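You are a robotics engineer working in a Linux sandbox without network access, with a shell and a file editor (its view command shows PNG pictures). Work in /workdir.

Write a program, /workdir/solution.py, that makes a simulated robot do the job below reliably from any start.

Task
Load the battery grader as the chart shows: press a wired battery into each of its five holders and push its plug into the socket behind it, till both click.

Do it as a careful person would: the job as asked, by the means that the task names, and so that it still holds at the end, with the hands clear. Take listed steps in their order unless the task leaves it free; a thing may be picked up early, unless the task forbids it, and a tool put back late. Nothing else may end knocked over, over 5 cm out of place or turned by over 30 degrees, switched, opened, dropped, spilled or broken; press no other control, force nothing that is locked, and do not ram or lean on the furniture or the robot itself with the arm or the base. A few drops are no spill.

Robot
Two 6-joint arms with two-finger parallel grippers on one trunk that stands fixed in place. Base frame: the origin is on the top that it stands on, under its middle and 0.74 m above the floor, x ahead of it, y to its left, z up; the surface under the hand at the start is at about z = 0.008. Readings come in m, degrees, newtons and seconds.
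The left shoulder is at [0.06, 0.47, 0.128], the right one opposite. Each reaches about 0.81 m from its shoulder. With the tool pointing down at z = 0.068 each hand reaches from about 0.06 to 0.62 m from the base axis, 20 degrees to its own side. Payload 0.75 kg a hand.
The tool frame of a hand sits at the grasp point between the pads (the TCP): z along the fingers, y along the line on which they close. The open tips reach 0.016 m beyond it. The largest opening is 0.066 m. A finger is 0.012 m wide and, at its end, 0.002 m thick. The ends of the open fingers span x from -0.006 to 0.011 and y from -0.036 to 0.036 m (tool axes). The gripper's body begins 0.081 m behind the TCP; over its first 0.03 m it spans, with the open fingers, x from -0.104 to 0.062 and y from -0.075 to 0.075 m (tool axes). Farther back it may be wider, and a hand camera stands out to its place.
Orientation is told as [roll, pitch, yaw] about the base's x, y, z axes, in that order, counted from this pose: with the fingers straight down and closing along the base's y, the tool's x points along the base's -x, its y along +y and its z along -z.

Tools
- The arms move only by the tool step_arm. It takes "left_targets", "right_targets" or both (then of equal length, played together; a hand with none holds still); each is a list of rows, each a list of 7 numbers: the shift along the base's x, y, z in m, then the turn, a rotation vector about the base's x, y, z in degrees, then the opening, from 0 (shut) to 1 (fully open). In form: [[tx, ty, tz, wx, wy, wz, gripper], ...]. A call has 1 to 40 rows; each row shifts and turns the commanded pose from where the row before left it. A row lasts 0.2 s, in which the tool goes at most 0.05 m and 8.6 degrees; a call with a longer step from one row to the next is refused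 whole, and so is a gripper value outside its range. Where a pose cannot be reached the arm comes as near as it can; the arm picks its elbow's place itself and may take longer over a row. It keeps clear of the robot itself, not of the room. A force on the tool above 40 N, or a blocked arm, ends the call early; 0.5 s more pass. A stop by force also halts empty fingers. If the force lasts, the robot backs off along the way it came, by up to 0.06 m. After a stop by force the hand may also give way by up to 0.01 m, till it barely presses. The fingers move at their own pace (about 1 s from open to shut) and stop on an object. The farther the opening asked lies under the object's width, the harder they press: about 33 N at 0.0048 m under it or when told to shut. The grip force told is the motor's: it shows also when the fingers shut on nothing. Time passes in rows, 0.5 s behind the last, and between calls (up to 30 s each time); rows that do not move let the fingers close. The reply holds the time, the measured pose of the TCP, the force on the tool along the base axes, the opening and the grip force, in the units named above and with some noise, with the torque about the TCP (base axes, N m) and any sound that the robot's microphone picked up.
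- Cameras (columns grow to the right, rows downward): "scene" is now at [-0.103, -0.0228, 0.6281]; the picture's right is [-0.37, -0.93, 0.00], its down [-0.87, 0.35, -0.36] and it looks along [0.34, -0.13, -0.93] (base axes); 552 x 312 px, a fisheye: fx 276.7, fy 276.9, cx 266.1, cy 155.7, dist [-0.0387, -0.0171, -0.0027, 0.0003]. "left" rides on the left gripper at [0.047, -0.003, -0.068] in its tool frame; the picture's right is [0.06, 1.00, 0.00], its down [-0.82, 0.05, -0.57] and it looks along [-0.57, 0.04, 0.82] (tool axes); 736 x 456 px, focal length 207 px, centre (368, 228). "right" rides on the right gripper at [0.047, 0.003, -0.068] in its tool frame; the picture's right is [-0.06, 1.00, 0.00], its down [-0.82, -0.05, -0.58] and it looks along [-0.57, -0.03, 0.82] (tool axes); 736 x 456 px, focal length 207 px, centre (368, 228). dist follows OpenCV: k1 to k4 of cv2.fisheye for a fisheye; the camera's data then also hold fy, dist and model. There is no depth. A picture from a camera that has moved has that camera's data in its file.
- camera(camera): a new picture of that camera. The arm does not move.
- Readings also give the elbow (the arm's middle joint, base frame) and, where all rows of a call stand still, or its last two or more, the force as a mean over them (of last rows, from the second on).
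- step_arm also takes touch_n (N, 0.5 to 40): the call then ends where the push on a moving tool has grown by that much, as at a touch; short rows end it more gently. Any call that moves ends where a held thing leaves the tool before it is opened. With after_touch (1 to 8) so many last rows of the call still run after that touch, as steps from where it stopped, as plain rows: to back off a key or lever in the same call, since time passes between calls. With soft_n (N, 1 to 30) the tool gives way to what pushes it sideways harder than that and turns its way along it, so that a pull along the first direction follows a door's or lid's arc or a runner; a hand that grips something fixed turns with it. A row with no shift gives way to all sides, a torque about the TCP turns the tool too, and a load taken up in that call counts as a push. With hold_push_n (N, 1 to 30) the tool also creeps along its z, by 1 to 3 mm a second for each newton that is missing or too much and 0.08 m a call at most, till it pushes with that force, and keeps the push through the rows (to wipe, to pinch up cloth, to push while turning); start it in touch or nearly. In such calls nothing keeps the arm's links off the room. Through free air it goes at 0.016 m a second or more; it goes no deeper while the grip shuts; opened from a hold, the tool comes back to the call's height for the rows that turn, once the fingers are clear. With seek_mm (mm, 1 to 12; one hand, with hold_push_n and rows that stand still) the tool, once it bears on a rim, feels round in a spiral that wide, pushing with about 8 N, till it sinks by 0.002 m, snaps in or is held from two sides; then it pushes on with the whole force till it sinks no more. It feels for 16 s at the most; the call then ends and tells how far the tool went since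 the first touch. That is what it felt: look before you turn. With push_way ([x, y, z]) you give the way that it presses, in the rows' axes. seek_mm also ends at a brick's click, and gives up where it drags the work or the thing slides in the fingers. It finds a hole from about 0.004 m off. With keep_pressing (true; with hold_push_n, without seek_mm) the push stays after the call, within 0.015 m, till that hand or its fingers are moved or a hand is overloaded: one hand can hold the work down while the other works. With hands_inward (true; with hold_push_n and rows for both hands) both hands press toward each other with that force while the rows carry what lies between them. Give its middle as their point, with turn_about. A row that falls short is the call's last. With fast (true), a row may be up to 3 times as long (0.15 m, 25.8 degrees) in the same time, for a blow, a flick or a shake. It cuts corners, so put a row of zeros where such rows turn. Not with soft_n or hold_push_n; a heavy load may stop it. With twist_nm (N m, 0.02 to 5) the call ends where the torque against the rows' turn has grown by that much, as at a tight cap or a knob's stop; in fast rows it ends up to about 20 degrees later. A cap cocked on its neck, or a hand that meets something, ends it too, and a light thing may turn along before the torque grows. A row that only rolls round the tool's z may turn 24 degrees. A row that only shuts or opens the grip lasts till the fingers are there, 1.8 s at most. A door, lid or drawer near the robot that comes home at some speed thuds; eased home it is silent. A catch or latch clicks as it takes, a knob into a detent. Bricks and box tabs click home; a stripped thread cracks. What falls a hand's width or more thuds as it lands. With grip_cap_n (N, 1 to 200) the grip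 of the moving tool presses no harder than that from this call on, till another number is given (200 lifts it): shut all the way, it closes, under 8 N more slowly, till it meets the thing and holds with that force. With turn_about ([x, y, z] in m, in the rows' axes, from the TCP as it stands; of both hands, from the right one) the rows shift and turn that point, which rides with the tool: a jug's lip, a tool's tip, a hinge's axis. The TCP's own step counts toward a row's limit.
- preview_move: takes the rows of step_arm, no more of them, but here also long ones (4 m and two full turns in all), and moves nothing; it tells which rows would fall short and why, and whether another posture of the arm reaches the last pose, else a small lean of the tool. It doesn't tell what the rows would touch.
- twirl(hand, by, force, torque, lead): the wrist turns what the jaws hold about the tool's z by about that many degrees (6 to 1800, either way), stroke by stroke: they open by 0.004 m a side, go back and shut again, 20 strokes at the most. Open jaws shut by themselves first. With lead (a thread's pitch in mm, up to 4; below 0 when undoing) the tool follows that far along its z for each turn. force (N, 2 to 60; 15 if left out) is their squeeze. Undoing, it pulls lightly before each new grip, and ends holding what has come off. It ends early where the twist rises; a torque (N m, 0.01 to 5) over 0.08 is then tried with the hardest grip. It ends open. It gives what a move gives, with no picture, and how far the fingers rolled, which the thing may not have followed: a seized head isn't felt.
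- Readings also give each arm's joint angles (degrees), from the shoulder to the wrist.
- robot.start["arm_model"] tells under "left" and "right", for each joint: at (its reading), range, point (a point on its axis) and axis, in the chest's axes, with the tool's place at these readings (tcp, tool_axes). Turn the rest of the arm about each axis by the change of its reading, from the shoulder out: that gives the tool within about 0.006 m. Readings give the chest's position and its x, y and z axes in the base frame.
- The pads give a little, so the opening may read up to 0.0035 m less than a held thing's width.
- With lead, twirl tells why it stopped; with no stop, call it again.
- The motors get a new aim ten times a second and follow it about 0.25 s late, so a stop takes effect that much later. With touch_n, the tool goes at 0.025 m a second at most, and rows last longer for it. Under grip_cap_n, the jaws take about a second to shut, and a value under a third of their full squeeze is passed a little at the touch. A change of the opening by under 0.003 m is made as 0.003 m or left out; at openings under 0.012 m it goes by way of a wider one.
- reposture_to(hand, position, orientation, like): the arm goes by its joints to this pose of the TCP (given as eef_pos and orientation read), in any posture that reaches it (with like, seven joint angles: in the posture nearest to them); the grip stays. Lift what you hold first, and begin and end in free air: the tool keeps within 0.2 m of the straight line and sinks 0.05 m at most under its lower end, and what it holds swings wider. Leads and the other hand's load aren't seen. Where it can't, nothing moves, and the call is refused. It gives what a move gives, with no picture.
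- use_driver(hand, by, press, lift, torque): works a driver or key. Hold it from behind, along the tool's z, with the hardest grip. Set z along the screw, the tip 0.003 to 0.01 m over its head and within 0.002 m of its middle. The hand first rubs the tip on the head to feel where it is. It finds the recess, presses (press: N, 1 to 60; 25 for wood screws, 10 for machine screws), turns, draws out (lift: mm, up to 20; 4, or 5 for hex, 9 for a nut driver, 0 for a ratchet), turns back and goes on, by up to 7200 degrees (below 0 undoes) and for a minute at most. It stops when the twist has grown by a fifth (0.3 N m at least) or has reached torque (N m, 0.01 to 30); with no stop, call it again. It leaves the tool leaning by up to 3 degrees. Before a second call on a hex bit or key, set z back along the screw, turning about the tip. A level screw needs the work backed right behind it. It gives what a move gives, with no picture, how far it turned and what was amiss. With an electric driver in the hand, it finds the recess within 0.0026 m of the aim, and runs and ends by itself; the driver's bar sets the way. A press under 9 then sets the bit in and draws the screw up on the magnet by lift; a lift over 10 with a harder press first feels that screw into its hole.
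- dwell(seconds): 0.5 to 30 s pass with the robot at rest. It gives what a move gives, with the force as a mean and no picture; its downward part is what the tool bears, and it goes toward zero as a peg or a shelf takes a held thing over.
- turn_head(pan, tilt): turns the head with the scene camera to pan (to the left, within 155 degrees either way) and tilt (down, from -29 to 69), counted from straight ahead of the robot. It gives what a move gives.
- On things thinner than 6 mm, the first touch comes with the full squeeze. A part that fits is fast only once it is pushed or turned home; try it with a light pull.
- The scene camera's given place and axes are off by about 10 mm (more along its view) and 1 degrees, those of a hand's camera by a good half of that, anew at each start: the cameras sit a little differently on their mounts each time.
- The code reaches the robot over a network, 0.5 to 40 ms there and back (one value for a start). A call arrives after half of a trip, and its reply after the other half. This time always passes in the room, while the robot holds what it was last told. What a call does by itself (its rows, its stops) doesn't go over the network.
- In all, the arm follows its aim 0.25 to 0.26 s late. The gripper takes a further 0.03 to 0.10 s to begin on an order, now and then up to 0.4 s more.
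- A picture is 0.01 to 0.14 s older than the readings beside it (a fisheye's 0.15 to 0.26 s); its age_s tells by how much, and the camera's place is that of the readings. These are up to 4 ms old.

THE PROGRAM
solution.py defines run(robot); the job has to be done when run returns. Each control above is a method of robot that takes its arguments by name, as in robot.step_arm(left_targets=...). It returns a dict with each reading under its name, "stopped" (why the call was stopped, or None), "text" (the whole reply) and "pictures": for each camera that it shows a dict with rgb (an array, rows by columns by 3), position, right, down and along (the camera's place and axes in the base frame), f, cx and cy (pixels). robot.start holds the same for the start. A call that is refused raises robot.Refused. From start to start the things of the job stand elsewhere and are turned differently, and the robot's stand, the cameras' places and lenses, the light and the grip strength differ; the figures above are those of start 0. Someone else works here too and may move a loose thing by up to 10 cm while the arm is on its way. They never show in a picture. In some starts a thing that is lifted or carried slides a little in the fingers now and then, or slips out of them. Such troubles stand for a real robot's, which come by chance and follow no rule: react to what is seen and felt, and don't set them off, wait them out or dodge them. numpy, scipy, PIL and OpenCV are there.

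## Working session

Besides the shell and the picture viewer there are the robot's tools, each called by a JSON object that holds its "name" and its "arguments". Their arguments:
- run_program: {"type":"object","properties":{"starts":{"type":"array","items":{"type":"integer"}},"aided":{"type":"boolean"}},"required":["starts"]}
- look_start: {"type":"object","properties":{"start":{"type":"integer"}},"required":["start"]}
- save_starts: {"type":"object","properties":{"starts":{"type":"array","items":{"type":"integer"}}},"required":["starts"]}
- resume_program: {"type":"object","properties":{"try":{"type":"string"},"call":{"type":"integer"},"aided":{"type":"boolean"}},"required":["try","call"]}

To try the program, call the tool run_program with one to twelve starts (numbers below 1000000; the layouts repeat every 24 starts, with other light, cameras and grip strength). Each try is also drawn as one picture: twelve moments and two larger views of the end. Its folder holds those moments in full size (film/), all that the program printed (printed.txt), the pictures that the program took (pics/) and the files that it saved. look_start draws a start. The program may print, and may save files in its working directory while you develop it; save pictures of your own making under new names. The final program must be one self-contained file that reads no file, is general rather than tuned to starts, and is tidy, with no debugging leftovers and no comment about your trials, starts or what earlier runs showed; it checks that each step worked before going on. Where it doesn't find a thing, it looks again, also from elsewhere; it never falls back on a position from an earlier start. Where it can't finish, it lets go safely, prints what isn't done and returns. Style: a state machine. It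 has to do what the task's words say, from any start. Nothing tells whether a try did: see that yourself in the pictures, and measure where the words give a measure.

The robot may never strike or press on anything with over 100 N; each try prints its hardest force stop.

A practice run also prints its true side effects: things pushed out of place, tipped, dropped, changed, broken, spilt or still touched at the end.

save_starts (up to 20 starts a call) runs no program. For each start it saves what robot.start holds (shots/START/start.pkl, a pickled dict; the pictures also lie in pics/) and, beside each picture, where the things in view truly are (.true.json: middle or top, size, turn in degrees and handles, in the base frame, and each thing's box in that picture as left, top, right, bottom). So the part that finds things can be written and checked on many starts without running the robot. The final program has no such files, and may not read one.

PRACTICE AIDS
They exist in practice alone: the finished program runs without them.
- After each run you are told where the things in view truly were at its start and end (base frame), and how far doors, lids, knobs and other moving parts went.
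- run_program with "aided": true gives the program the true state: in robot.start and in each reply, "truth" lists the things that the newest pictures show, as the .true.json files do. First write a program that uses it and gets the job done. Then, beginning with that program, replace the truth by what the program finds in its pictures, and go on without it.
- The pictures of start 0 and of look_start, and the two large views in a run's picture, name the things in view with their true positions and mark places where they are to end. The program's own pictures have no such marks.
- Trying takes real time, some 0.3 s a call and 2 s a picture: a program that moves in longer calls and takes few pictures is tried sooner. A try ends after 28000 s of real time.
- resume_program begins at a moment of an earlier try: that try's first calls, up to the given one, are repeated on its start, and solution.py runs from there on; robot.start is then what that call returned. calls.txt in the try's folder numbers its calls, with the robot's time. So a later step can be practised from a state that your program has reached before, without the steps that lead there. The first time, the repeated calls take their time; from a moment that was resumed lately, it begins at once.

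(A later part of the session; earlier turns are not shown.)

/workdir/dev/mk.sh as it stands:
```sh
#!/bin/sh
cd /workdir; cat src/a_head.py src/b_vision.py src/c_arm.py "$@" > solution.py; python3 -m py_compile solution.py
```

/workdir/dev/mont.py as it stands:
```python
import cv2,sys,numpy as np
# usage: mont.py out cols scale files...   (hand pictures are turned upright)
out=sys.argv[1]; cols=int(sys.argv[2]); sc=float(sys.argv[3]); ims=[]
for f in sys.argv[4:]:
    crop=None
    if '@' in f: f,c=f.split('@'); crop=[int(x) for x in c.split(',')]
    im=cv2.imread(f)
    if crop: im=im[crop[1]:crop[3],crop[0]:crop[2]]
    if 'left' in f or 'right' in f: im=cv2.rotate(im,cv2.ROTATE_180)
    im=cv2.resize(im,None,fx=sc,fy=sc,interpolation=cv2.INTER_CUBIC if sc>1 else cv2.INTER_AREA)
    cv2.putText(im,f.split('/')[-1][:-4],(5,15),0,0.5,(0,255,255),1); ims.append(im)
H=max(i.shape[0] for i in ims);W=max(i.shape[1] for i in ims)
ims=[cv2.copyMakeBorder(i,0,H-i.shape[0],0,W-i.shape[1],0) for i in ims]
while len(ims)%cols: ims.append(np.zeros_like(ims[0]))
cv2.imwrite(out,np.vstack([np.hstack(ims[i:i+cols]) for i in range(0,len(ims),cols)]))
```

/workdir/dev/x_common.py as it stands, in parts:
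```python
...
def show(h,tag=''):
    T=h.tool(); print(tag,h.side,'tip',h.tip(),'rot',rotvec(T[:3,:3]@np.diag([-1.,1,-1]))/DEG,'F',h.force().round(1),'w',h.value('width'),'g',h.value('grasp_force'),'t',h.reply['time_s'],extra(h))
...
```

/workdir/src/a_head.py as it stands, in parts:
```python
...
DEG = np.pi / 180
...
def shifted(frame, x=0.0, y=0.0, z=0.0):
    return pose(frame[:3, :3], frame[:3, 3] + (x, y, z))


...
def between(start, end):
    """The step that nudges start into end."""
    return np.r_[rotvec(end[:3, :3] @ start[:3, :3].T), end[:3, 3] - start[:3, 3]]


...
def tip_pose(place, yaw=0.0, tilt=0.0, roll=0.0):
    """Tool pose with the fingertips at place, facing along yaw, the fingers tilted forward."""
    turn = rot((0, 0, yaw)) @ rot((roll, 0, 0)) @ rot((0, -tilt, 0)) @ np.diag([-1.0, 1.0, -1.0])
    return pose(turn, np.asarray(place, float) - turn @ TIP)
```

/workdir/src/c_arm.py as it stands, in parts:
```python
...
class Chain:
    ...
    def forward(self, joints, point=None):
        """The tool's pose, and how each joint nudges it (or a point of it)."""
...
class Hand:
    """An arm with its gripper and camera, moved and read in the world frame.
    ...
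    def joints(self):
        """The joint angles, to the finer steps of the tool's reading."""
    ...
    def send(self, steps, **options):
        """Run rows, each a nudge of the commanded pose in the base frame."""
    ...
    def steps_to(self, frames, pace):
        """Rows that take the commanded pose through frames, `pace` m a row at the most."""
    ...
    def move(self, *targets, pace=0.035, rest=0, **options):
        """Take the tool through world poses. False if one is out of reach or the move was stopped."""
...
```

```bash
cd /workdir/runs/007_start0; head -30 printed.txt | cut -c1-220; cd pics; ls *.png | tr '\n' ' '; python3 /workdir/dev/mont.py /tmp/a.png 3 0.75 $(ls *_left.png | tail -n +6 | head -9);  python3 /workdir/dev/mont.py /tmp/b.png 3 0.75 $(ls *_right.png | tail -n +6 | head -9)
```

```text
mount True
mount True
True
(array([-0.0293,  0.0152]), np.float64(-0.02845754365530829), np.float64(1.006756176207263)) True
True 183 [-0.0799 -0.0806  0.1065] [-0.7631  0.8365 -0.4775] [-0.0455  0.0822  0.1716 -2.0079 -1.7744  0.9726]
True 142 [ 0.0068 -0.2093 -0.0734] [-0.1739  0.4422 -0.4097] [-0.0458  0.1198  0.1323 -2.122  -1.796   1.0923]
True 108 [-0.1297  0.067   0.0785] [-0.6041  0.5186 -0.7177] [-0.0443  0.155   0.1251 -1.9981 -1.8811  1.2146]
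True
(array([-0.0185,  0.0149]), np.float64(0.002773809877861079), np.float64(1.0154502211967853)) True
True 194 [-0.0422  0.053  -0.2105] [ 0.1693 -0.1543  0.4306] [-0.0581 -0.0471 -0.0542  0.5404  1.7847  0.2758]
True 165 [-0.0129 -0.0848  0.1446] [ 0.0806 -0.1926 -0.375 ] [-0.0565 -0.0153 -0.0757  0.4869  1.7521  0.2801]
True 104 [ 0.2013  0.3486 -0.1128] [-1.7318  0.0936 -0.3003] [-0.0424  0.0702 -0.1105  0.6783  1.4085  0.5456]
[(array([-0.1824,  0.2215]), np.float64(-2.8282864509432137), np.float64(0.06511114196134385), np.float64(0.01692310116794438)), (array([-0.1329, -0.246 ]), np.float64(2.509049092383413), np.float64(0.0649276592980964), 
cell 58 [-0.1834  0.2216  0.0068] 17.888950259027734 0.05379551687394512 base [0.1575 0.1456 0.0067]
cell 53 [-0.1833  0.222   0.0066] 17.80464055940099 1.3547637465901816 base [0.1577 0.146  0.0065]
 left tip [-0.1847  0.2257  0.0105] rot [-0.3596 -0.7936 17.9299] F [-0.1 -0.7  1.6] w 0.0399 g 0.1 t 24.1 []
  settle [ 1.9692 -3.3992 -5.6534]
  settle [ 2.0864 -3.2158 -5.6536]
  settle [ 2.0864 -3.2158 -5.6536]
  settle [ 2.0864 -3.2158 -5.6536]
 left tip [-0.1852  0.2252  0.0096] rot [-0.3964 -0.6201 17.8083] F [-1.5  0.9  0.6] w 0.0399 g 0.0 t 26.9 []
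gripped left tip [-0.1852  0.2253  0.0096] rot [-0.3764 -0.6156 17.8066] F [-1.1  0.7 -0.4] w 0.0172 g 32.8 t 28.1 []
 left tip [-0.1856  0.229   0.046 ] rot [ 0.8514 -0.5397 17.9203] F [ 0.2  0.4 -2.8] w 0.0172 g 33.5 t 29.0 []
held 17 [ 0.     -0.3993  6.8715] [0.6728 0.616  0.6981] [ 0.002  -0.0031  0.0184]
 left tip [-0.0825  0.1363  0.1903] rot [0.5679 0.1624 0.2242] F [-1.8  3.4 -2.2] w 0.0172 g 33.3 t 35.0 []
  settle [ 0.9966 -5.1424 -2.0244]
  settle [ 1.4283 -4.4439 -2.0251]
  settle [ 1.4283 -4.4439 -2.0251]
  settle [ 1.4283 -4.4439 -2.0251]
True 92 [ 0.0015 -0.0069  0.0769] [1.0236 0.0769 0.111 ]
000_left.png 000_right.png 000_scene.png 003_left.png 006_left.png 008_left.png 010_left.png 014_right.png 016_right.png 018_right.png 021_right.png 024_left.png 027_left.png 036_left.png 041_left.png 042_right.png 044_right.png 046_right.png 048_right.png 051_right.png 053_right.png 059_left.png 066_left.png 067_right.png 081_left.png 082_right.png 087_left.png 088_right.png 
```

View /tmp/a.png

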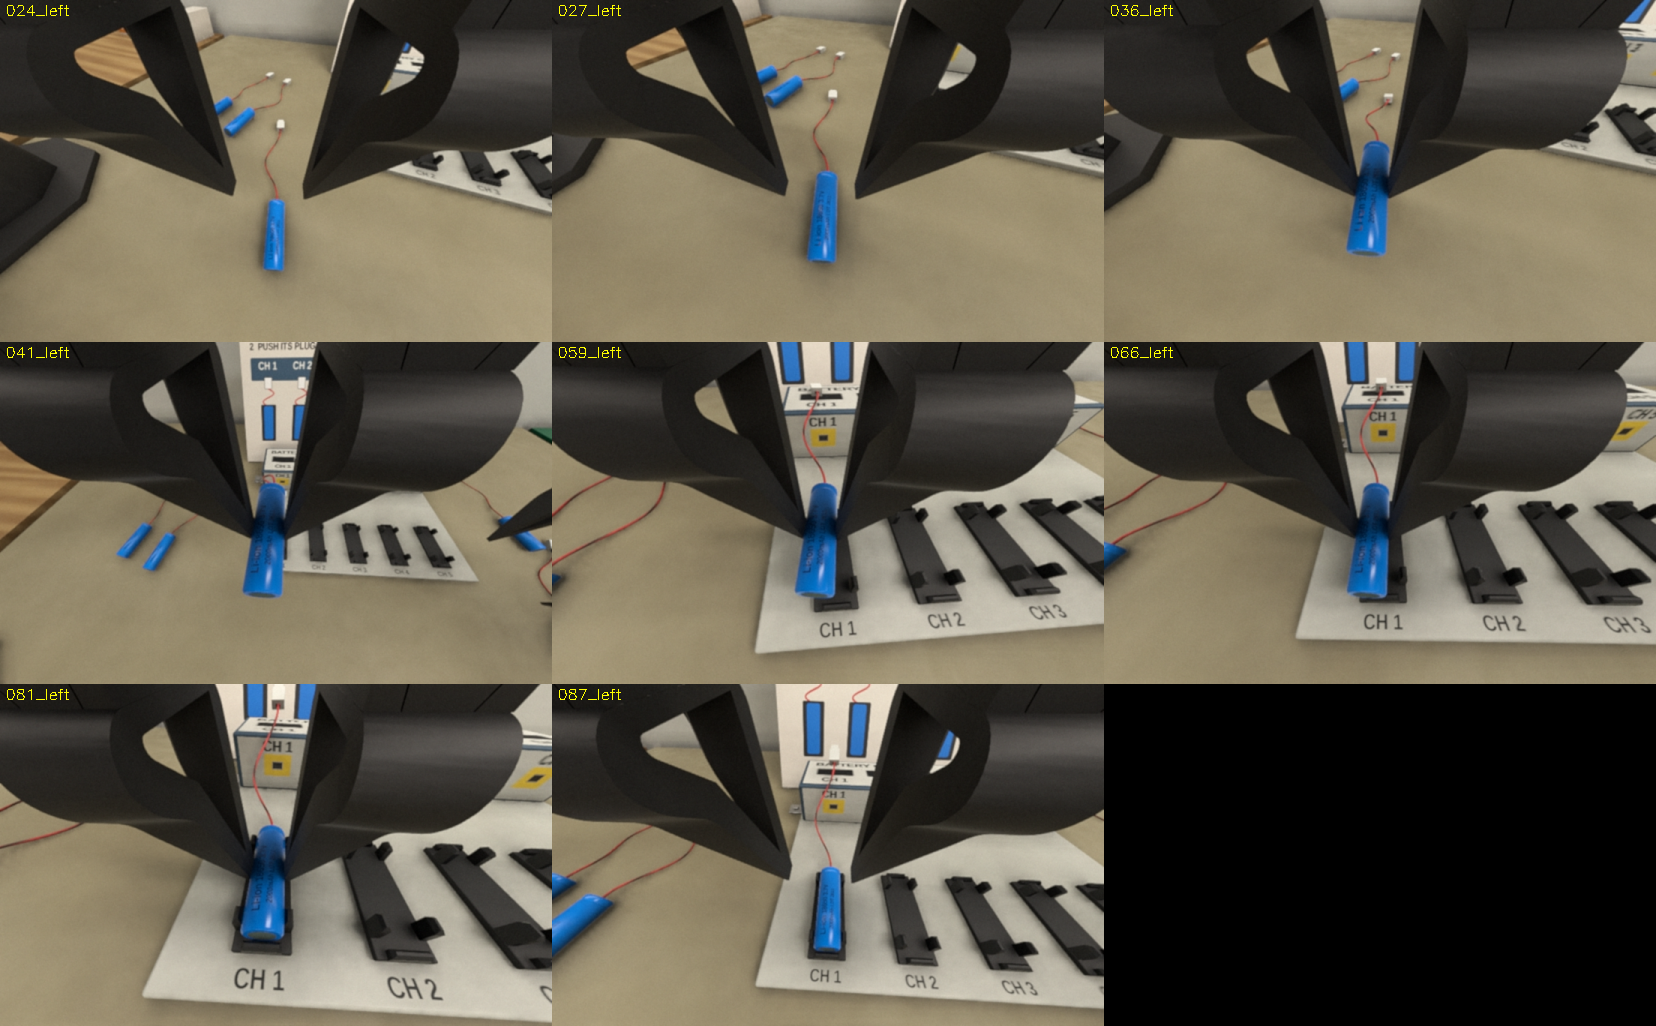

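View /tmp/b.png

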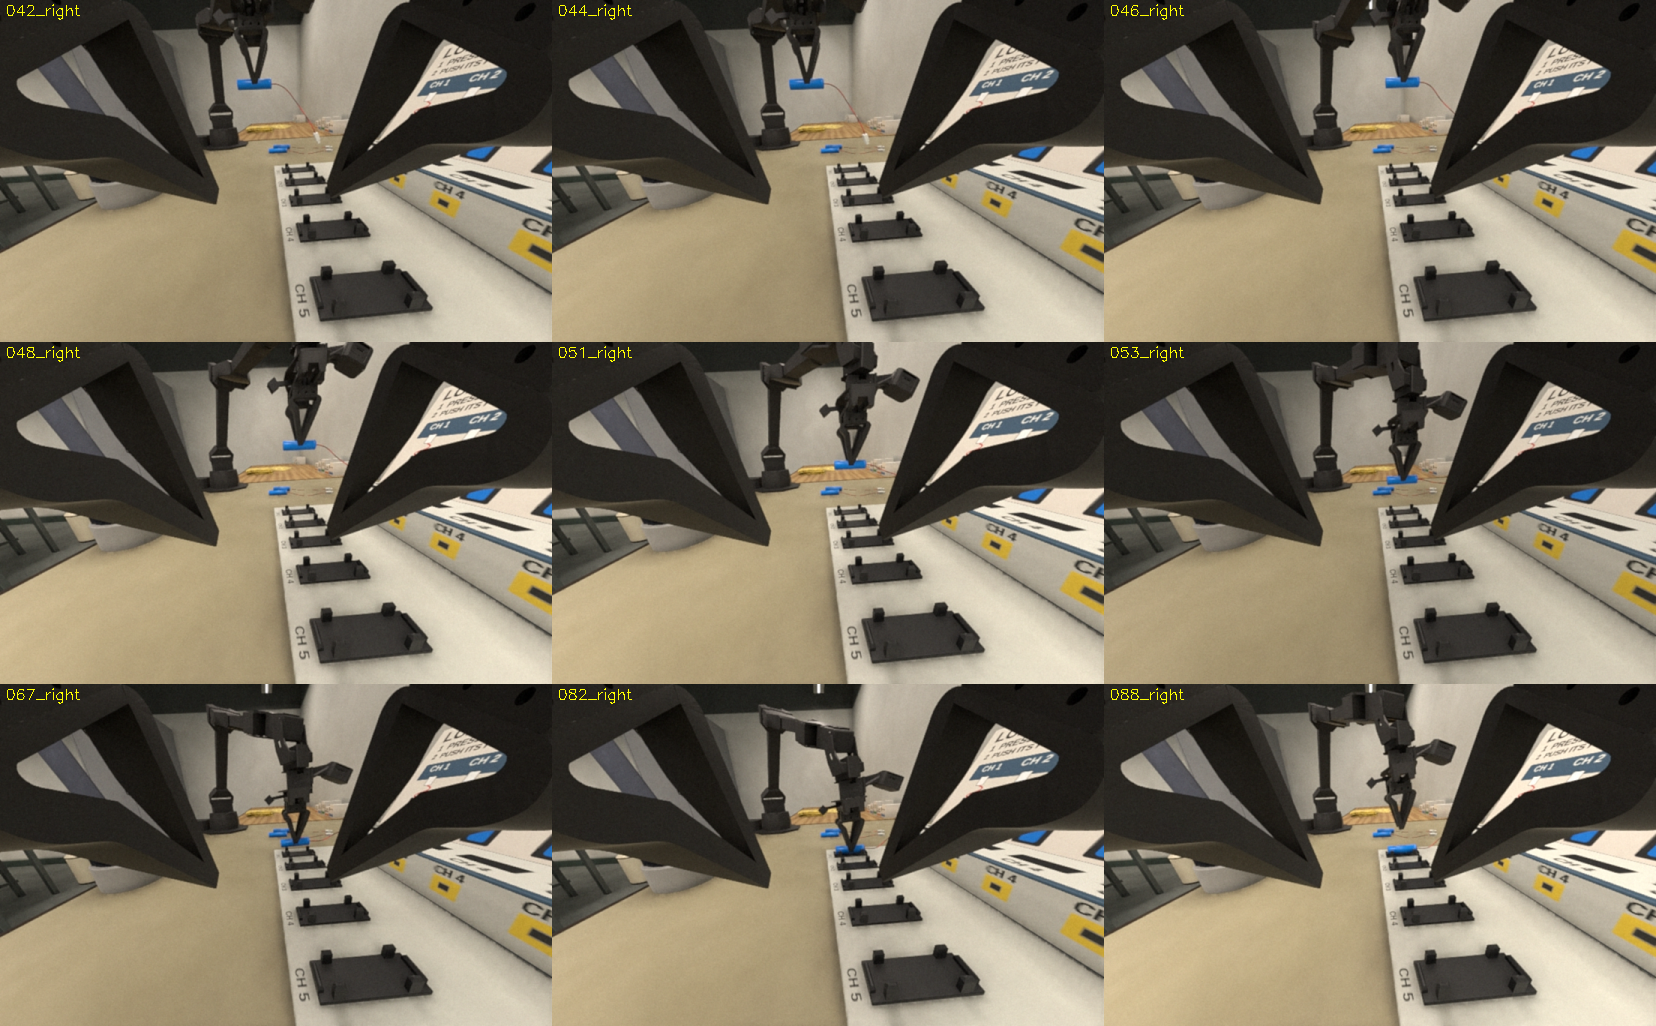

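```bash
cd /workdir; python3 -c "
import pickle,numpy as np
np.set_printoptions(suppress=True,precision=2,linewidth=190,floatmode='fixed',sign=' ')
for b,t,c,q in pickle.load(open('runs/007_start0/moves.pkl','rb'))[:44]:
    print(np.degrees(q).round(0).astype(int),'moved',np.clip(np.degrees(q-b),-9,9),'lag',np.degrees(c-q))
"
```

```text
[ 29 -26 117   0  89  28] moved [-9.00 -9.00  9.00  0.29 -9.00 -9.00] lag [ 0.45 -0.26  1.24 -0.28 -0.76  0.42]
[ 58  34  53   0  94  59] moved [ 5.47  9.00 -0.58 -0.16 -9.00  6.22] lag [ 0.09  0.75 -1.26  0.01  0.04  0.23]
[58 25 83 -7 60 32] moved [-0.49 -8.66  9.00 -6.99 -9.00 -9.00] lag [-0.06 -0.58 -0.25 -0.93 -0.01  0.37]
[ 57  37  64   2  81  56] moved [-0.29  9.00 -9.00  9.00  9.00  9.00] lag [-0.31  1.34 -2.50  0.19  1.06  0.36]
[ 64  37  71 -33  62  78] moved [ 7.07 -0.20  7.72 -9.00 -9.00  9.00] lag [ 0.25  0.67 -1.12 -0.22  0.80  0.30]
[ 29 -26 116   3  91  28] moved [-9.00 -9.00  9.00  9.00  9.00 -9.00] lag [ 0.40  0.21  1.09 -0.32 -0.67  0.16]
[ 43   5  96   0  79  42] moved [ 9.00  9.00 -9.00 -0.09 -9.00  9.00] lag [ 0.47  1.03 -1.03 -0.49 -0.13  0.56]
[ 46   1 116  -6  45  20] moved [ 2.40 -3.26  9.00 -6.69 -9.00 -9.00] lag [ 0.61  0.11 -0.11 -1.04 -0.72  0.45]
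[  47   12  104    0   62   46] moved [ 1.68  9.00 -9.00  6.00  9.00  9.00] lag [ 0.25  1.48 -1.59  0.26  0.36  0.21]
[ 56  12 112 -43  41  84] moved [ 8.96  0.16  8.06 -9.00 -9.00  9.00] lag [ 0.42  0.79 -0.50 -0.35  0.26  0.47]
[ 28 -26 118   0  88  28] moved [-9.00 -9.00  5.11  9.00  9.00 -9.00] lag [ 0.82 -0.12  0.29 -0.47 -0.30  0.76]
[  73    0  113    1   69   90] moved [ 9.00  9.00 -3.51 -1.62 -9.00  9.00] lag [-0.36  1.20 -0.53  0.73 -1.01 -0.53]
[  73    5  118    1   59   91] moved [ 0.17  4.58  5.31  0.04 -9.00  0.40] lag [-0.98  1.73  0.16  1.29 -1.23 -1.44]
[  73    8  121    1   52   91] moved [-0.19  3.36  2.98  0.04 -6.44 -0.00] lag [-0.83  2.00 -0.54  1.26 -0.70 -1.57]
[  73    8  121    1   52   90] moved [-0.01  0.15  0.02  0.14 -0.17 -0.25] lag [-0.82  1.85 -1.16  1.12 -0.54 -1.32]
[  73    8  121    1   52   90] moved [-0.01  0.01 -0.02  0.09 -0.01 -0.03] lag [-0.81  1.84 -1.14  1.03 -0.53 -1.29]
[  73    8  121    1   52   90] moved [ 0.00  0.00  0.00  0.00  0.00  0.00] lag [-0.81  1.84 -1.14  1.03 -0.53 -1.29]
[  73    8  121    1   52   90] moved [ 0.00  0.00  0.00  0.00  0.00  0.00] lag [-0.81  1.84 -1.14  1.03 -0.53 -1.29]
[  73    4  118    1   60   90] moved [-0.07 -4.06 -2.99 -0.04  8.27 -0.01] lag [-0.75  0.65 -1.11  1.06 -0.61 -1.27]
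[ 35 -11 133  41  44 -82] moved [ 6.92  9.00  9.00  9.00 -9.00 -9.00] lag [ 1.49  0.81  0.44  0.06 -2.74 -0.16]
[73 -4 98  1 89 90] moved [-0.30 -7.90 -9.00  0.14  9.00 -0.71] lag [-0.45 -0.37 -0.15  0.91 -0.90 -0.54]
[ 64  20  66   2  96  63] moved [-9.00  9.00 -9.00  0.50  6.79 -9.00] lag [-0.40  0.95 -1.24  0.40  0.01 -0.61]
[  55   31   49    2  102   54] moved [-8.73  9.00 -9.00  0.16  6.50 -8.79] lag [ 0.11  0.36 -0.61  0.23  0.02 -0.05]
[ 55  31  56   2  95  54] moved [ 0.23 -0.27  7.58 -0.18 -7.28  0.07] lag [ 0.48 -0.99 -0.08 -0.05  0.22  0.47]
[ 55  30  64   2  88  54] moved [ 0.11 -0.36  7.86  0.22 -7.41  0.02] lag [ 0.37 -0.59 -0.35  0.21  0.00  0.44]
[ 55  30  70   2  81  54] moved [ 0.03 -0.00  6.07 -0.23 -7.03  0.02] lag [ 0.27  1.19 -0.71 -0.15  0.14  0.42]
[ 55  31  77   1  72  48] moved [ 0.03  0.26  6.95 -0.70 -8.45 -6.65] lag [ 0.61  1.26 -0.78 -0.34  0.03  0.16]
[ 55  31  77   1  72  48] moved [ 0.02 -0.02  0.20  0.08  0.16  0.15] lag [ 0.59  1.28 -1.58 -0.25  0.47  0.62]
[ 55  31  77   1  72  48] moved [ 0.11  0.01 -0.02 -0.06 -0.07  0.16] lag [ 0.47  1.27 -1.56 -0.36  0.54  0.45]
[ 55  31  77   1  72  48] moved [ 0.00  0.00  0.00  0.00  0.00  0.00] lag [ 0.47  1.27 -1.56 -0.25  0.54  0.45]
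[ 55  31  77   1  72  48] moved [ 0.00  0.00  0.00  0.00  0.00  0.00] lag [ 0.47  1.27 -1.56 -0.25  0.54  0.45]
[57 31 79 -1 70 54] moved [ 1.51 -0.06  1.50 -2.62 -2.29  6.23] lag [ 0.19  0.69 -1.10 -0.07  0.46  0.53]
[57 31 79 -1 70 55] moved [-0.01  0.09  0.14  0.17  0.29  0.57] lag [-0.40  0.60 -1.84  0.36  0.76 -0.03]
[57 31 79 -1 70 55] moved [-0.00 -0.01  0.03  0.01  0.07 -0.10] lag [-0.40  0.61 -1.87  0.23  0.70 -0.53]
[57 31 79 -1 70 55] moved [ 0.00  0.00  0.00  0.00  0.00  0.00] lag [-0.39  0.61 -1.87  0.20  0.70 -0.53]
[57 31 79 -1 70 55] moved [ 0.00  0.00  0.00  0.00  0.00  0.00] lag [-0.39  0.61 -1.87  0.20  0.70 -0.53]
[57 31 79 -2 68 58] moved [ 0.21  0.07  0.13 -1.10 -1.87  2.90] lag [ 0.39  1.13 -1.21 -0.10  0.39  0.24]
[57 31 79 -2 68 58] moved [ 0.11  0.14  0.31  0.21 -0.15  0.02] lag [ 0.27  1.27 -1.19  0.26  0.50 -0.07]
[57 31 80 -2 67 58] moved [ 0.01  0.24  0.14  0.07 -0.84 -0.00] lag [-0.07  1.32 -1.03 -0.29  0.18  0.05]
[57 31 80 -2 67 58] moved [ 0.03  0.03  0.21 -0.36 -0.52 -0.01] lag [-0.12  1.59 -0.94 -0.09  0.10  0.27]
[57 31 80 -2 66 58] moved [-0.03  0.03  0.43 -0.00 -0.73  0.10] lag [-0.17  1.86 -1.08  0.49  0.24  0.33]
[57 31 81 -2 66 58] moved [-0.10  0.02  0.28  0.17 -0.41  0.02] lag [ 0.01  2.16 -1.09  0.30  0.25  0.29]
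[57 32 81 -2 65 58] moved [ 0.03  0.29  0.04 -0.13 -0.29 -0.00] lag [ 0.29  2.19 -0.87  0.07 -0.22  0.41]
[57 32 81 -2 65 58] moved [-0.01  0.05  0.24 -0.04 -0.38  0.06] lag [ 0.21  2.46 -0.86  0.42 -0.42  0.40]
```

```bash
cd /workdir; cat > dev/e4.py <<'E'
def run(robot):
    np.set_printoptions(suppress=True,precision=2,linewidth=190,floatmode='fixed',sign=' ')
    for side in ('left','right'):
        h=Hand(robot,side); sg=1 if side=='left' else -1
        h.send([np.r_[0,0,0,0,0,0.004]]*6,touch_n=0.5); show(h)
        h.send([np.zeros(6)]*2); show(h)
        for T in (tip_pose((0.2,sg*0.3,0.06)),tip_pose((0.33,sg*0.07,0.08)),tip_pose((0.40,sg*0.02,0.08),0,0.6)):
            h.move(T); q0=h.command_joints.copy(); print(side,q0/DEG)
            for a in (2,2.5,2.6,2.7,2.8,2.9,3.0,0,-0.5,-0.6,-0.7,-0.8,-0.8,2):
                before=h.joints(); h.send(h.steps_to([h.chain.forward(q0+a*DEG*np.array([1,1,-1,1,1,1]))[0]],0.01))
                print('%4.1f'%a,'moved',(h.joints()-before)/DEG,'lag',(h.command_joints-h.joints())/DEG)
        h.move(tip_pose((0.2,sg*0.3,0.2)))
E
dev/mk.sh dev/x_common.py dev/e4.py
```

```text
(no output)
```

{"name": "run_program", "arguments": {"starts": [3]}}

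```text
start 3: the program ran to its end; ended at 92 s after 96 calls; force stops 0; side effects: none; picture: runs/008_start3/film.png
truly, at the start (base frame, m): red battery lead middle [0.471, 0.33, 0.003]; wired battery middle [0.38, 0.371, 0.009], turned -118.0 degrees; white lead plug middle [0.538, 0.287, 0.004], turned -118.0 degrees; red battery lead middle [0.402, 0.257, 0.004]; wired battery middle [0.307, 0.29, 0.009], turned -103.0 degrees; white lead plug middle [0.482, 0.248, 0.004], turned -103.0 degrees; red battery lead middle [0.359, 0.248, 0.003]; wired battery middle [0.266, 0.212, 0.009], turned -73.0 degrees; white lead plug middle [0.438, 0.263, 0.004], turned -73.0 degrees; red battery lead middle [0.424, -0.305, 0.003]; wired battery middle [0.337, -0.254, 0.009], turned -115.0 degrees; white lead plug middle [0.5, -0.33, 0.004], turned -115.0 degrees; red battery lead middle [0.3, -0.361, 0.003]; wired battery middle [0.207, -0.397, 0.009], turned -74.0 degrees; white lead plug middle [0.379, -0.347, 0.004], turned -74.0 degrees; loading chart middle [0.663, -0.049, 0.133], turned -92.0 degrees
truly, at the end (base frame, m): red battery lead middle [0.471, 0.33, 0.003]; wired battery middle [0.38, 0.371, 0.009], turned -118.0 degrees; white lead plug middle [0.538, 0.287, 0.004], turned -118.0 degrees; red battery lead middle [0.402, 0.257, 0.004]; wired battery middle [0.307, 0.29, 0.009], turned -103.0 degrees; white lead plug middle [0.482, 0.248, 0.004], turned -103.0 degrees; red battery lead middle [0.359, 0.248, 0.003]; wired battery middle [0.266, 0.212, 0.009], turned -73.0 degrees; white lead plug middle [0.438, 0.263, 0.004], turned -73.0 degrees; red battery lead middle [0.424, -0.305, 0.003]; wired battery middle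 [0.337, -0.254, 0.009], turned -115.0 degrees; white lead plug middle [0.5, -0.33, 0.004], turned -115.0 degrees; red battery lead middle [0.3, -0.361, 0.003]; wired battery middle [0.207, -0.397, 0.009], turned -74.0 degrees; white lead plug middle [0.379, -0.347, 0.004], turned -74.0 degrees
ved [ 0.72  0.31 -0.24  0.21  0.31  0.68] lag [ 0.31  1.63 -2.91  0.21  1.16  0.19]
 2.6 moved [ 0.05  0.12 -0.16  0.07  0.20  0.12] lag [ 0.35  1.61 -2.85  0.25  1.06  0.18]
 2.7 moved [ 0.09  0.41 -0.37  0.10  0.11 -0.02] lag [ 0.36  1.30 -2.58  0.24  1.04  0.29]
 2.8 moved [ 0.26  0.09 -0.11  0.00  0.10  0.23] lag [ 0.20  1.31 -2.58  0.34  1.05  0.17]
 2.9 moved [ 0.04 -0.01 -0.01  0.01 -0.03  0.07] lag [ 0.26  1.41 -2.67  0.44  1.18  0.20]
 3.0 moved [ 0.10  0.41 -0.39  0.08  0.30  0.09] lag [ 0.26  1.10 -2.37  0.45  0.98  0.21]
 0.0 moved [-2.64 -1.80  2.13 -2.30 -2.50 -2.59] lag [-0.09 -0.10 -1.50 -0.24  0.48 -0.21]
-0.5 moved [-0.41 -0.30  0.18 -0.56 -0.22 -0.18] lag [-0.18 -0.30 -1.17 -0.18  0.20 -0.52]
-0.6 moved [-0.01 -0.01  0.01 -0.00  0.01 -0.00] lag [-0.27 -0.40 -1.09 -0.28  0.09 -0.62]
-0.7 moved [-0.21 -0.48  0.60 -0.22 -0.89 -0.62] lag [-0.16 -0.01 -1.59 -0.16  0.88 -0.10]
-0.8 moved [-0.11  0.02  0.01 -0.11  0.17  0.01] lag [-0.15 -0.13 -1.50 -0.15  0.61 -0.20]
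-0.8 moved [-0.01  0.00 -0.01 -0.00 -0.00 -0.00] lag [-0.14 -0.13 -1.49 -0.15  0.61 -0.20]
 2.0 moved [ 2.38  1.72 -2.47  2.50  2.83  2.33] lag [ 0.28  0.94 -1.81  0.15  0.58  0.27]
right [ 64.14  33.50  73.23 -35.45  61.28  78.03]
 2.0 moved [ 1.99  1.91 -1.34  1.37  1.50  1.80] lag [ 0.36  1.23 -2.43  0.37  1.06  0.31]
 2.5 moved [ 0.43  0.65 -0.69  0.75  0.69  0.50] lag [ 0.43  1.08 -2.24  0.12  0.87  0.31]
 2.6 moved [ 0.10  0.02  0.02  0.05 -0.01  0.18] lag [ 0.43  1.16 -2.36  0.17  0.98  0.22]
 2.7 moved [ 0.23  0.01 -0.00  0.01 -0.09  0.29] lag [ 0.30  1.25 -2.46  0.26  1.17  0.04]
 2.8 moved [ 0.05  0.07 -0.03  0.11  0.28  0.01] lag [ 0.35  1.28 -2.53  0.25  0.99  0.13]
 2.9 moved [ 0.07  0.19 -0.01  0.00 -0.00 -0.01] lag [ 0.38  1.19 -2.61  0.35  1.10  0.24]
 3.0 moved [ 0.17  0.04 -0.00  0.03  0.04  0.22] lag [ 0.31  1.26 -2.71  0.42  1.16  0.13]
 0.0 moved [-2.72 -1.06  1.41 -2.35 -2.36 -2.73] lag [ 0.03 -0.68 -1.12 -0.23  0.51 -0.14]
-0.5 moved [-0.23 -0.47  0.45 -0.61 -0.37 -0.21] lag [-0.24 -0.71 -1.08 -0.12  0.38 -0.43]
-0.6 moved [-0.07 -0.03  0.03  0.01 -0.02 -0.17] lag [-0.27 -0.78 -1.01 -0.22  0.30 -0.36]
-0.7 moved [-0.13 -0.25  0.39 -0.00 -0.59 -0.10] lag [-0.24 -0.64 -1.30 -0.32  0.79 -0.36]
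-0.8 moved [-0.15 -0.26  0.27  0.03 -0.25 -0.17] lag [-0.19 -0.47 -1.47 -0.45  0.95 -0.29]
-0.8 moved [-0.02 -0.02  0.07 -0.01 -0.09  0.01] lag [-0.17 -0.45 -1.55 -0.44  1.03 -0.30]
 2.0 moved [ 2.22  1.00 -1.42  2.03  2.48  2.26] lag [ 0.40  1.34 -2.93  0.33  1.35  0.24]
```

```bash
cd /workdir/runs/008_start3; head -51 printed.txt | cut -c1-200 | grep -v "^ 2.[6-9]\|^-0.[67]"
```

```text
 left tip [ 0.30  0.18  0.24] rot [ 0.80  0.91 -0.24] F [ 0.60  0.40  0.30] w 0.0659 g 0.0 t 0.9 ["stopped in row 2 (left hand): the force on the tool changed by as much as was asked; the commanded po
 left tip [ 0.30  0.18  0.24] rot [ 0.78  0.84 -0.25] F [-0.10 -0.80 -0.10] w 0.0659 g 0.2 t 1.9 []
left [ 49.88 -17.83 139.25  -0.26  58.32  50.07]
 2.0 moved [ 1.54  1.23 -0.44  1.53  0.94  2.23] lag [-0.41  1.39 -1.07  0.51 -0.07 -0.74]
 2.5 moved [ 0.59  0.62 -0.52  0.38  0.43  0.50] lag [-0.50  1.27 -1.04  0.63 -0.00 -0.74]
 3.0 moved [ 0.23  0.00 -0.03  0.03  0.03  0.21] lag [-0.18  1.22 -0.99  0.42 -0.28 -0.25]
 0.0 moved [-2.56 -2.39  1.78 -2.42 -2.48 -2.62] lag [-0.61  0.60  0.24 -0.16 -0.80 -0.63]
-0.5 moved [-0.45 -0.84  0.93 -0.55 -0.92 -0.68] lag [-0.67  0.94 -0.20 -0.11 -0.39 -0.45]
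-0.8 moved [-0.25 -0.13  0.20 -0.25 -0.10 -0.21] lag [-0.30  0.96 -0.23 -0.14 -0.51 -0.13]
-0.8 moved [ 0.01 -0.09  0.04 -0.26 -0.04  0.12] lag [-0.31  1.06 -0.27  0.12 -0.48 -0.26]
 2.0 moved [ 2.69  2.71 -1.83  2.66  2.16  2.56] lag [-0.20  1.15 -1.24  0.25  0.16 -0.01]
left [55.94 28.13 75.34 -0.26 76.86 55.89]
 2.0 moved [ 1.97  2.25 -2.41  1.49  2.11  2.25] lag [ 0.12  0.84 -2.09  0.55  1.07 -0.15]
 2.5 moved [ 0.62  0.64 -0.59  0.39  0.44  0.56] lag [ 0.00  0.70 -2.00  0.66  1.13 -0.21]
 3.0 moved [ 0.06  0.28 -0.06  0.33  0.26 -0.01] lag [ 0.08  0.50 -1.79  0.43  0.82  0.07]
 0.0 moved [-2.78 -1.74  2.46 -2.60 -3.14 -2.81] lag [-0.14 -0.77 -1.25  0.03  0.96 -0.12]
-0.5 moved [-0.40 -0.40  0.26 -0.30 -0.28 -0.36] lag [-0.24 -0.87 -1.01 -0.17  0.74 -0.26]
-0.8 moved [-0.16 -0.10  0.05  0.03 -0.04 -0.13] lag [-0.37 -0.78 -1.19  0.11  0.98 -0.40]
-0.8 moved [-0.00 -0.05  0.00 -0.04  0.01  0.01] lag [-0.37 -0.73 -1.19  0.15  0.97 -0.41]
 2.0 moved [ 2.44  1.25 -1.88  2.44  2.72  2.40] lag [-0.01  0.82 -2.11  0.52  1.06 -0.01]
left [ 64.14  33.49  73.29 -35.45  61.26  78.05]
 2.0 moved [ 2.14  2.39 -1.38  1.19  1.91  1.94] lag [-0.07  0.85 -2.68  0.76  1.06 -0.28]
 2.5 moved [ 0.39  0.72 -0.63  0.57  0.55  0.56] lag [ 0.05  0.62 -2.55  0.69  1.01 -0.34]
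 3.0 moved [ 0.10  0.20 -0.16  0.06  0.13  0.18] lag [ 0.11  0.54 -2.41  0.96  0.94 -0.34]
 0.0 moved [-2.63 -1.47  1.69 -2.31 -2.82 -2.77] lag [-0.26 -0.99 -1.10  0.27  0.77 -0.57]
-0.5 moved [-0.51 -0.21  0.13 -0.25 -0.17 -0.90] lag [-0.25 -1.28 -0.73  0.02  0.44 -0.17]
-0.8 moved [-0.10  0.01  0.00 -0.00 -0.01  0.00] lag [-0.31 -1.30 -0.67  0.09  0.28 -0.36]
-0.8 moved [-0.03  0.00 -0.00  0.01 -0.01 -0.01] lag [-0.28 -1.30 -0.67  0.08  0.29 -0.35]
 2.0 moved [ 2.40  0.84 -1.15  2.07  2.03  2.84] lag [ 0.12  0.67 -2.32  0.81  1.06 -0.39]
 right tip [ 0.27 -0.09  0.27] rot [-1.08  0.81  0.61] F [ 0.80  1.20  0.50] w 0.0659 g 0.0 t 46.4 ["stopped in row 2 (right hand): the force on the tool changed by as much as was asked; the commanded
 right tip [ 0.27 -0.09  0.27] rot [-1.04  0.79  0.61] F [ 1.10  2.60  2.10] w 0.0659 g 0.1 t 47.3 []
right [ 49.54 -17.82 139.23  -0.26  58.31  49.47]
 2.0 moved [ 1.55  1.25 -0.92  1.68  1.48  1.61] lag [ 0.47  2.16 -1.19  0.05 -0.80  0.48]
```

```bash
cd /workdir; cat > dev/e5.py <<'E'
def run(robot):
    h=Hand(robot,'left'); o=Hand(robot,'right')
    o.move(tip_pose((0.28,-0.47,0.22)))
    def pv(T,tag,verbose=False):
        top=shifted(T,z=0.15); rows=[]; last=h.command
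        for F in (top,T):
            s=between(last,F); last=F; rows.append([*map(float,s[3:]),*map(float,s[:3]/DEG),0.5])
        r=robot.preview_move(left_targets=rows); print(tag,r['text'][:330].replace('\n',' | '))
        if verbose: print({k:v for k,v in r.items() if k!='text'})
    for i,tilt in enumerate((0,10,20,30)): pv(tip_pose((0.124,-0.025,0.016),0,tilt*DEG),('ch3',tilt),i in(0,3))
    for x in (0.10,0.08,0.06): pv(tip_pose((x,0,0.1),0,0),('x',x))
    for roll in (0,10,20): pv(tip_pose((0.02,0.347,0.005),-17*DEG,0,roll*DEG),('b1',roll))
    pv(tip_pose((-0.055,0.268,0.005),16*DEG),'b2'); pv(tip_pose((-0.016,0.163,0.005),18*DEG),'b3'); pv(tip_pose((-0.016,0.12,0.005),18*DEG),'b3')
    h.move(tip_pose((0.16,0,0.1))); show(h); h.move(tip_pose((0.04,0,0.1))); show(h); print(h.reply.keys())
    h.move(tip_pose((0.16,0,0.1))); show(h)
    h.send([np.r_[0,0,0,0.03,-0.03,0]]*5); show(h)
E
dev/mk.sh dev/x_common.py dev/e5.py
```

```text
(no output)
```

{"name": "run_program", "arguments": {"starts": [21]}}

```text
start 21: the program ran to its end; ended at 10 s after 18 calls; force stops 0; side effects: none; picture: runs/009_start21/film.png
truly, at the start (base frame, m): wired battery middle [-0.055, 0.268, 0.009], turned -74.0 degrees; wired battery middle [0.02, 0.347, 0.009], turned -107.0 degrees; white lead plug middle [0.192, 0.296, 0.004], turned -107.0 degrees; wired battery middle [-0.016, 0.163, 0.009], turned -72.0 degrees; red battery lead middle [0.068, -0.219, 0.003]; wired battery middle [-0.02, -0.171, 0.009], turned -114.0 degrees; white lead plug middle [0.145, -0.243, 0.004], turned -114.0 degrees; red battery lead middle [0.126, -0.265, 0.003]; wired battery middle [0.027, -0.26, 0.009], turned -88.0 degrees; white lead plug middle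 [0.206, -0.255, 0.004], turned -88.0 degrees; loading chart middle [0.453, -0.012, 0.133], turned -90.0 degrees
truly, at the end (base frame, m): wired battery middle [-0.055, 0.268, 0.009], turned -74.0 degrees; wired battery middle [0.02, 0.347, 0.009], turned -107.0 degrees; wired battery middle [-0.016, 0.163, 0.009], turned -72.0 degrees; red battery lead middle [0.068, -0.219, 0.003]; wired battery middle [-0.02, -0.171, 0.009], turned -114.0 degrees; red battery lead middle [0.126, -0.265, 0.003]; wired battery middle [0.027, -0.26, 0.009], turned -88.0 degrees; white lead plug middle [0.206, -0.255, 0.004], turned -88.0 degrees; loading chart middle [0.453, -0.012, 0.133], turned -90.0 degrees
ctures': {}}
('ch3', 10) every row is in reach
('ch3', 20) every row is in reach
('ch3', 30) left hand would fall short: row 2 (row 2: the arm would meet the robot's body; short by 0.015 m and 0.0 degrees; no clear posture reaches the last pose from here; it does with the tool turned by [-9.0, 11.0, -6.0] degrees about the base axes)
{'stopped': None, 'left hand would fall short': "row 2 (row 2: the arm would meet the robot's body; short by 0.015 m and 0.0 degrees; no clear posture reaches the last pose from here; it does with the tool turned by [-9.0, 11.0, -6.0] degrees about the base axes)", 'pictures': {}}
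('x', 0.1) every row is in reach
('x', 0.08) every row is in reach
('x', 0.06) every row is in reach
('b1', 0) left hand would fall short: row 2 (row 2: the arm would meet the robot's body; short by 0.081 m and 0.0 degrees; no clear posture reaches the last pose from here)
('b1', 10) left hand would fall short: row 2 (row 2: the arm would meet the robot's body; short by 0.075 m and 0.0 degrees; no clear posture reaches the last pose from here)
('b1', 20) left hand would fall short: row 2 (row 2: the arm would meet the robot's body; short by 0.069 m and 0.0 degrees; no clear posture reaches the last pose from here)
b2 every row is in reach
b3 every row is in reach
b3 every row is in reach
 left tip [0.159  0.0036 0.1   ] rot [ 0.6815 -0.2232 -0.0726] F [ 0.2  3.9 -0.4] w 0.066 g 0.0 t 6.2 []
 left tip [0.044  0.0029 0.0932] rot [ 1.1119 -0.6837 -0.2909] F [ 0.  -3.5  0.1] w 0.066 g 0.0 t 7.6 ["left hand out of reach, approached as far as the arm can: row 4 (row 4: the arm would meet the robot's body; short by 0.005 m and 0.0 degrees)"]
dict_keys(['stopped', 'text', 'time_s', 'left_eef_pos', 'left_orientation', 'left_force', 'left_moment', 'left_width', 'left_grasp_force', 'left_joint angles', 'left_elbow', 'left hand out of reach, approached as far as the arm can', 'right_eef_pos', 'right_orientation', 'right_force', 'right_moment', 'right_width', 'right_grasp_force', 'right_joint angles', 'right_elbow', "left joints allow a turn about the tool's z of", 'chest position', 'chest axes', 'head pan, tilt', 'pictures'])
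 left tip [0.1659 0.0067 0.0951] rot [ 0.9307 -0.4169  0.0872] F [-1.3  3.2 -0.2] w 0.066 g 0.0 t 8.9 []
 left tip [ 0.2425 -0.0731  0.0937] rot [ 1.0228 -0.2063 -0.0906] F [-1.4  3.4 -0.2] w 0.066 g 0.0 t 10.2 ['left hand out of reach, approached as far as the arm can: row 3 (row 3: the arm is stretched; short by 0.02 m and 0.0 degrees)']
```

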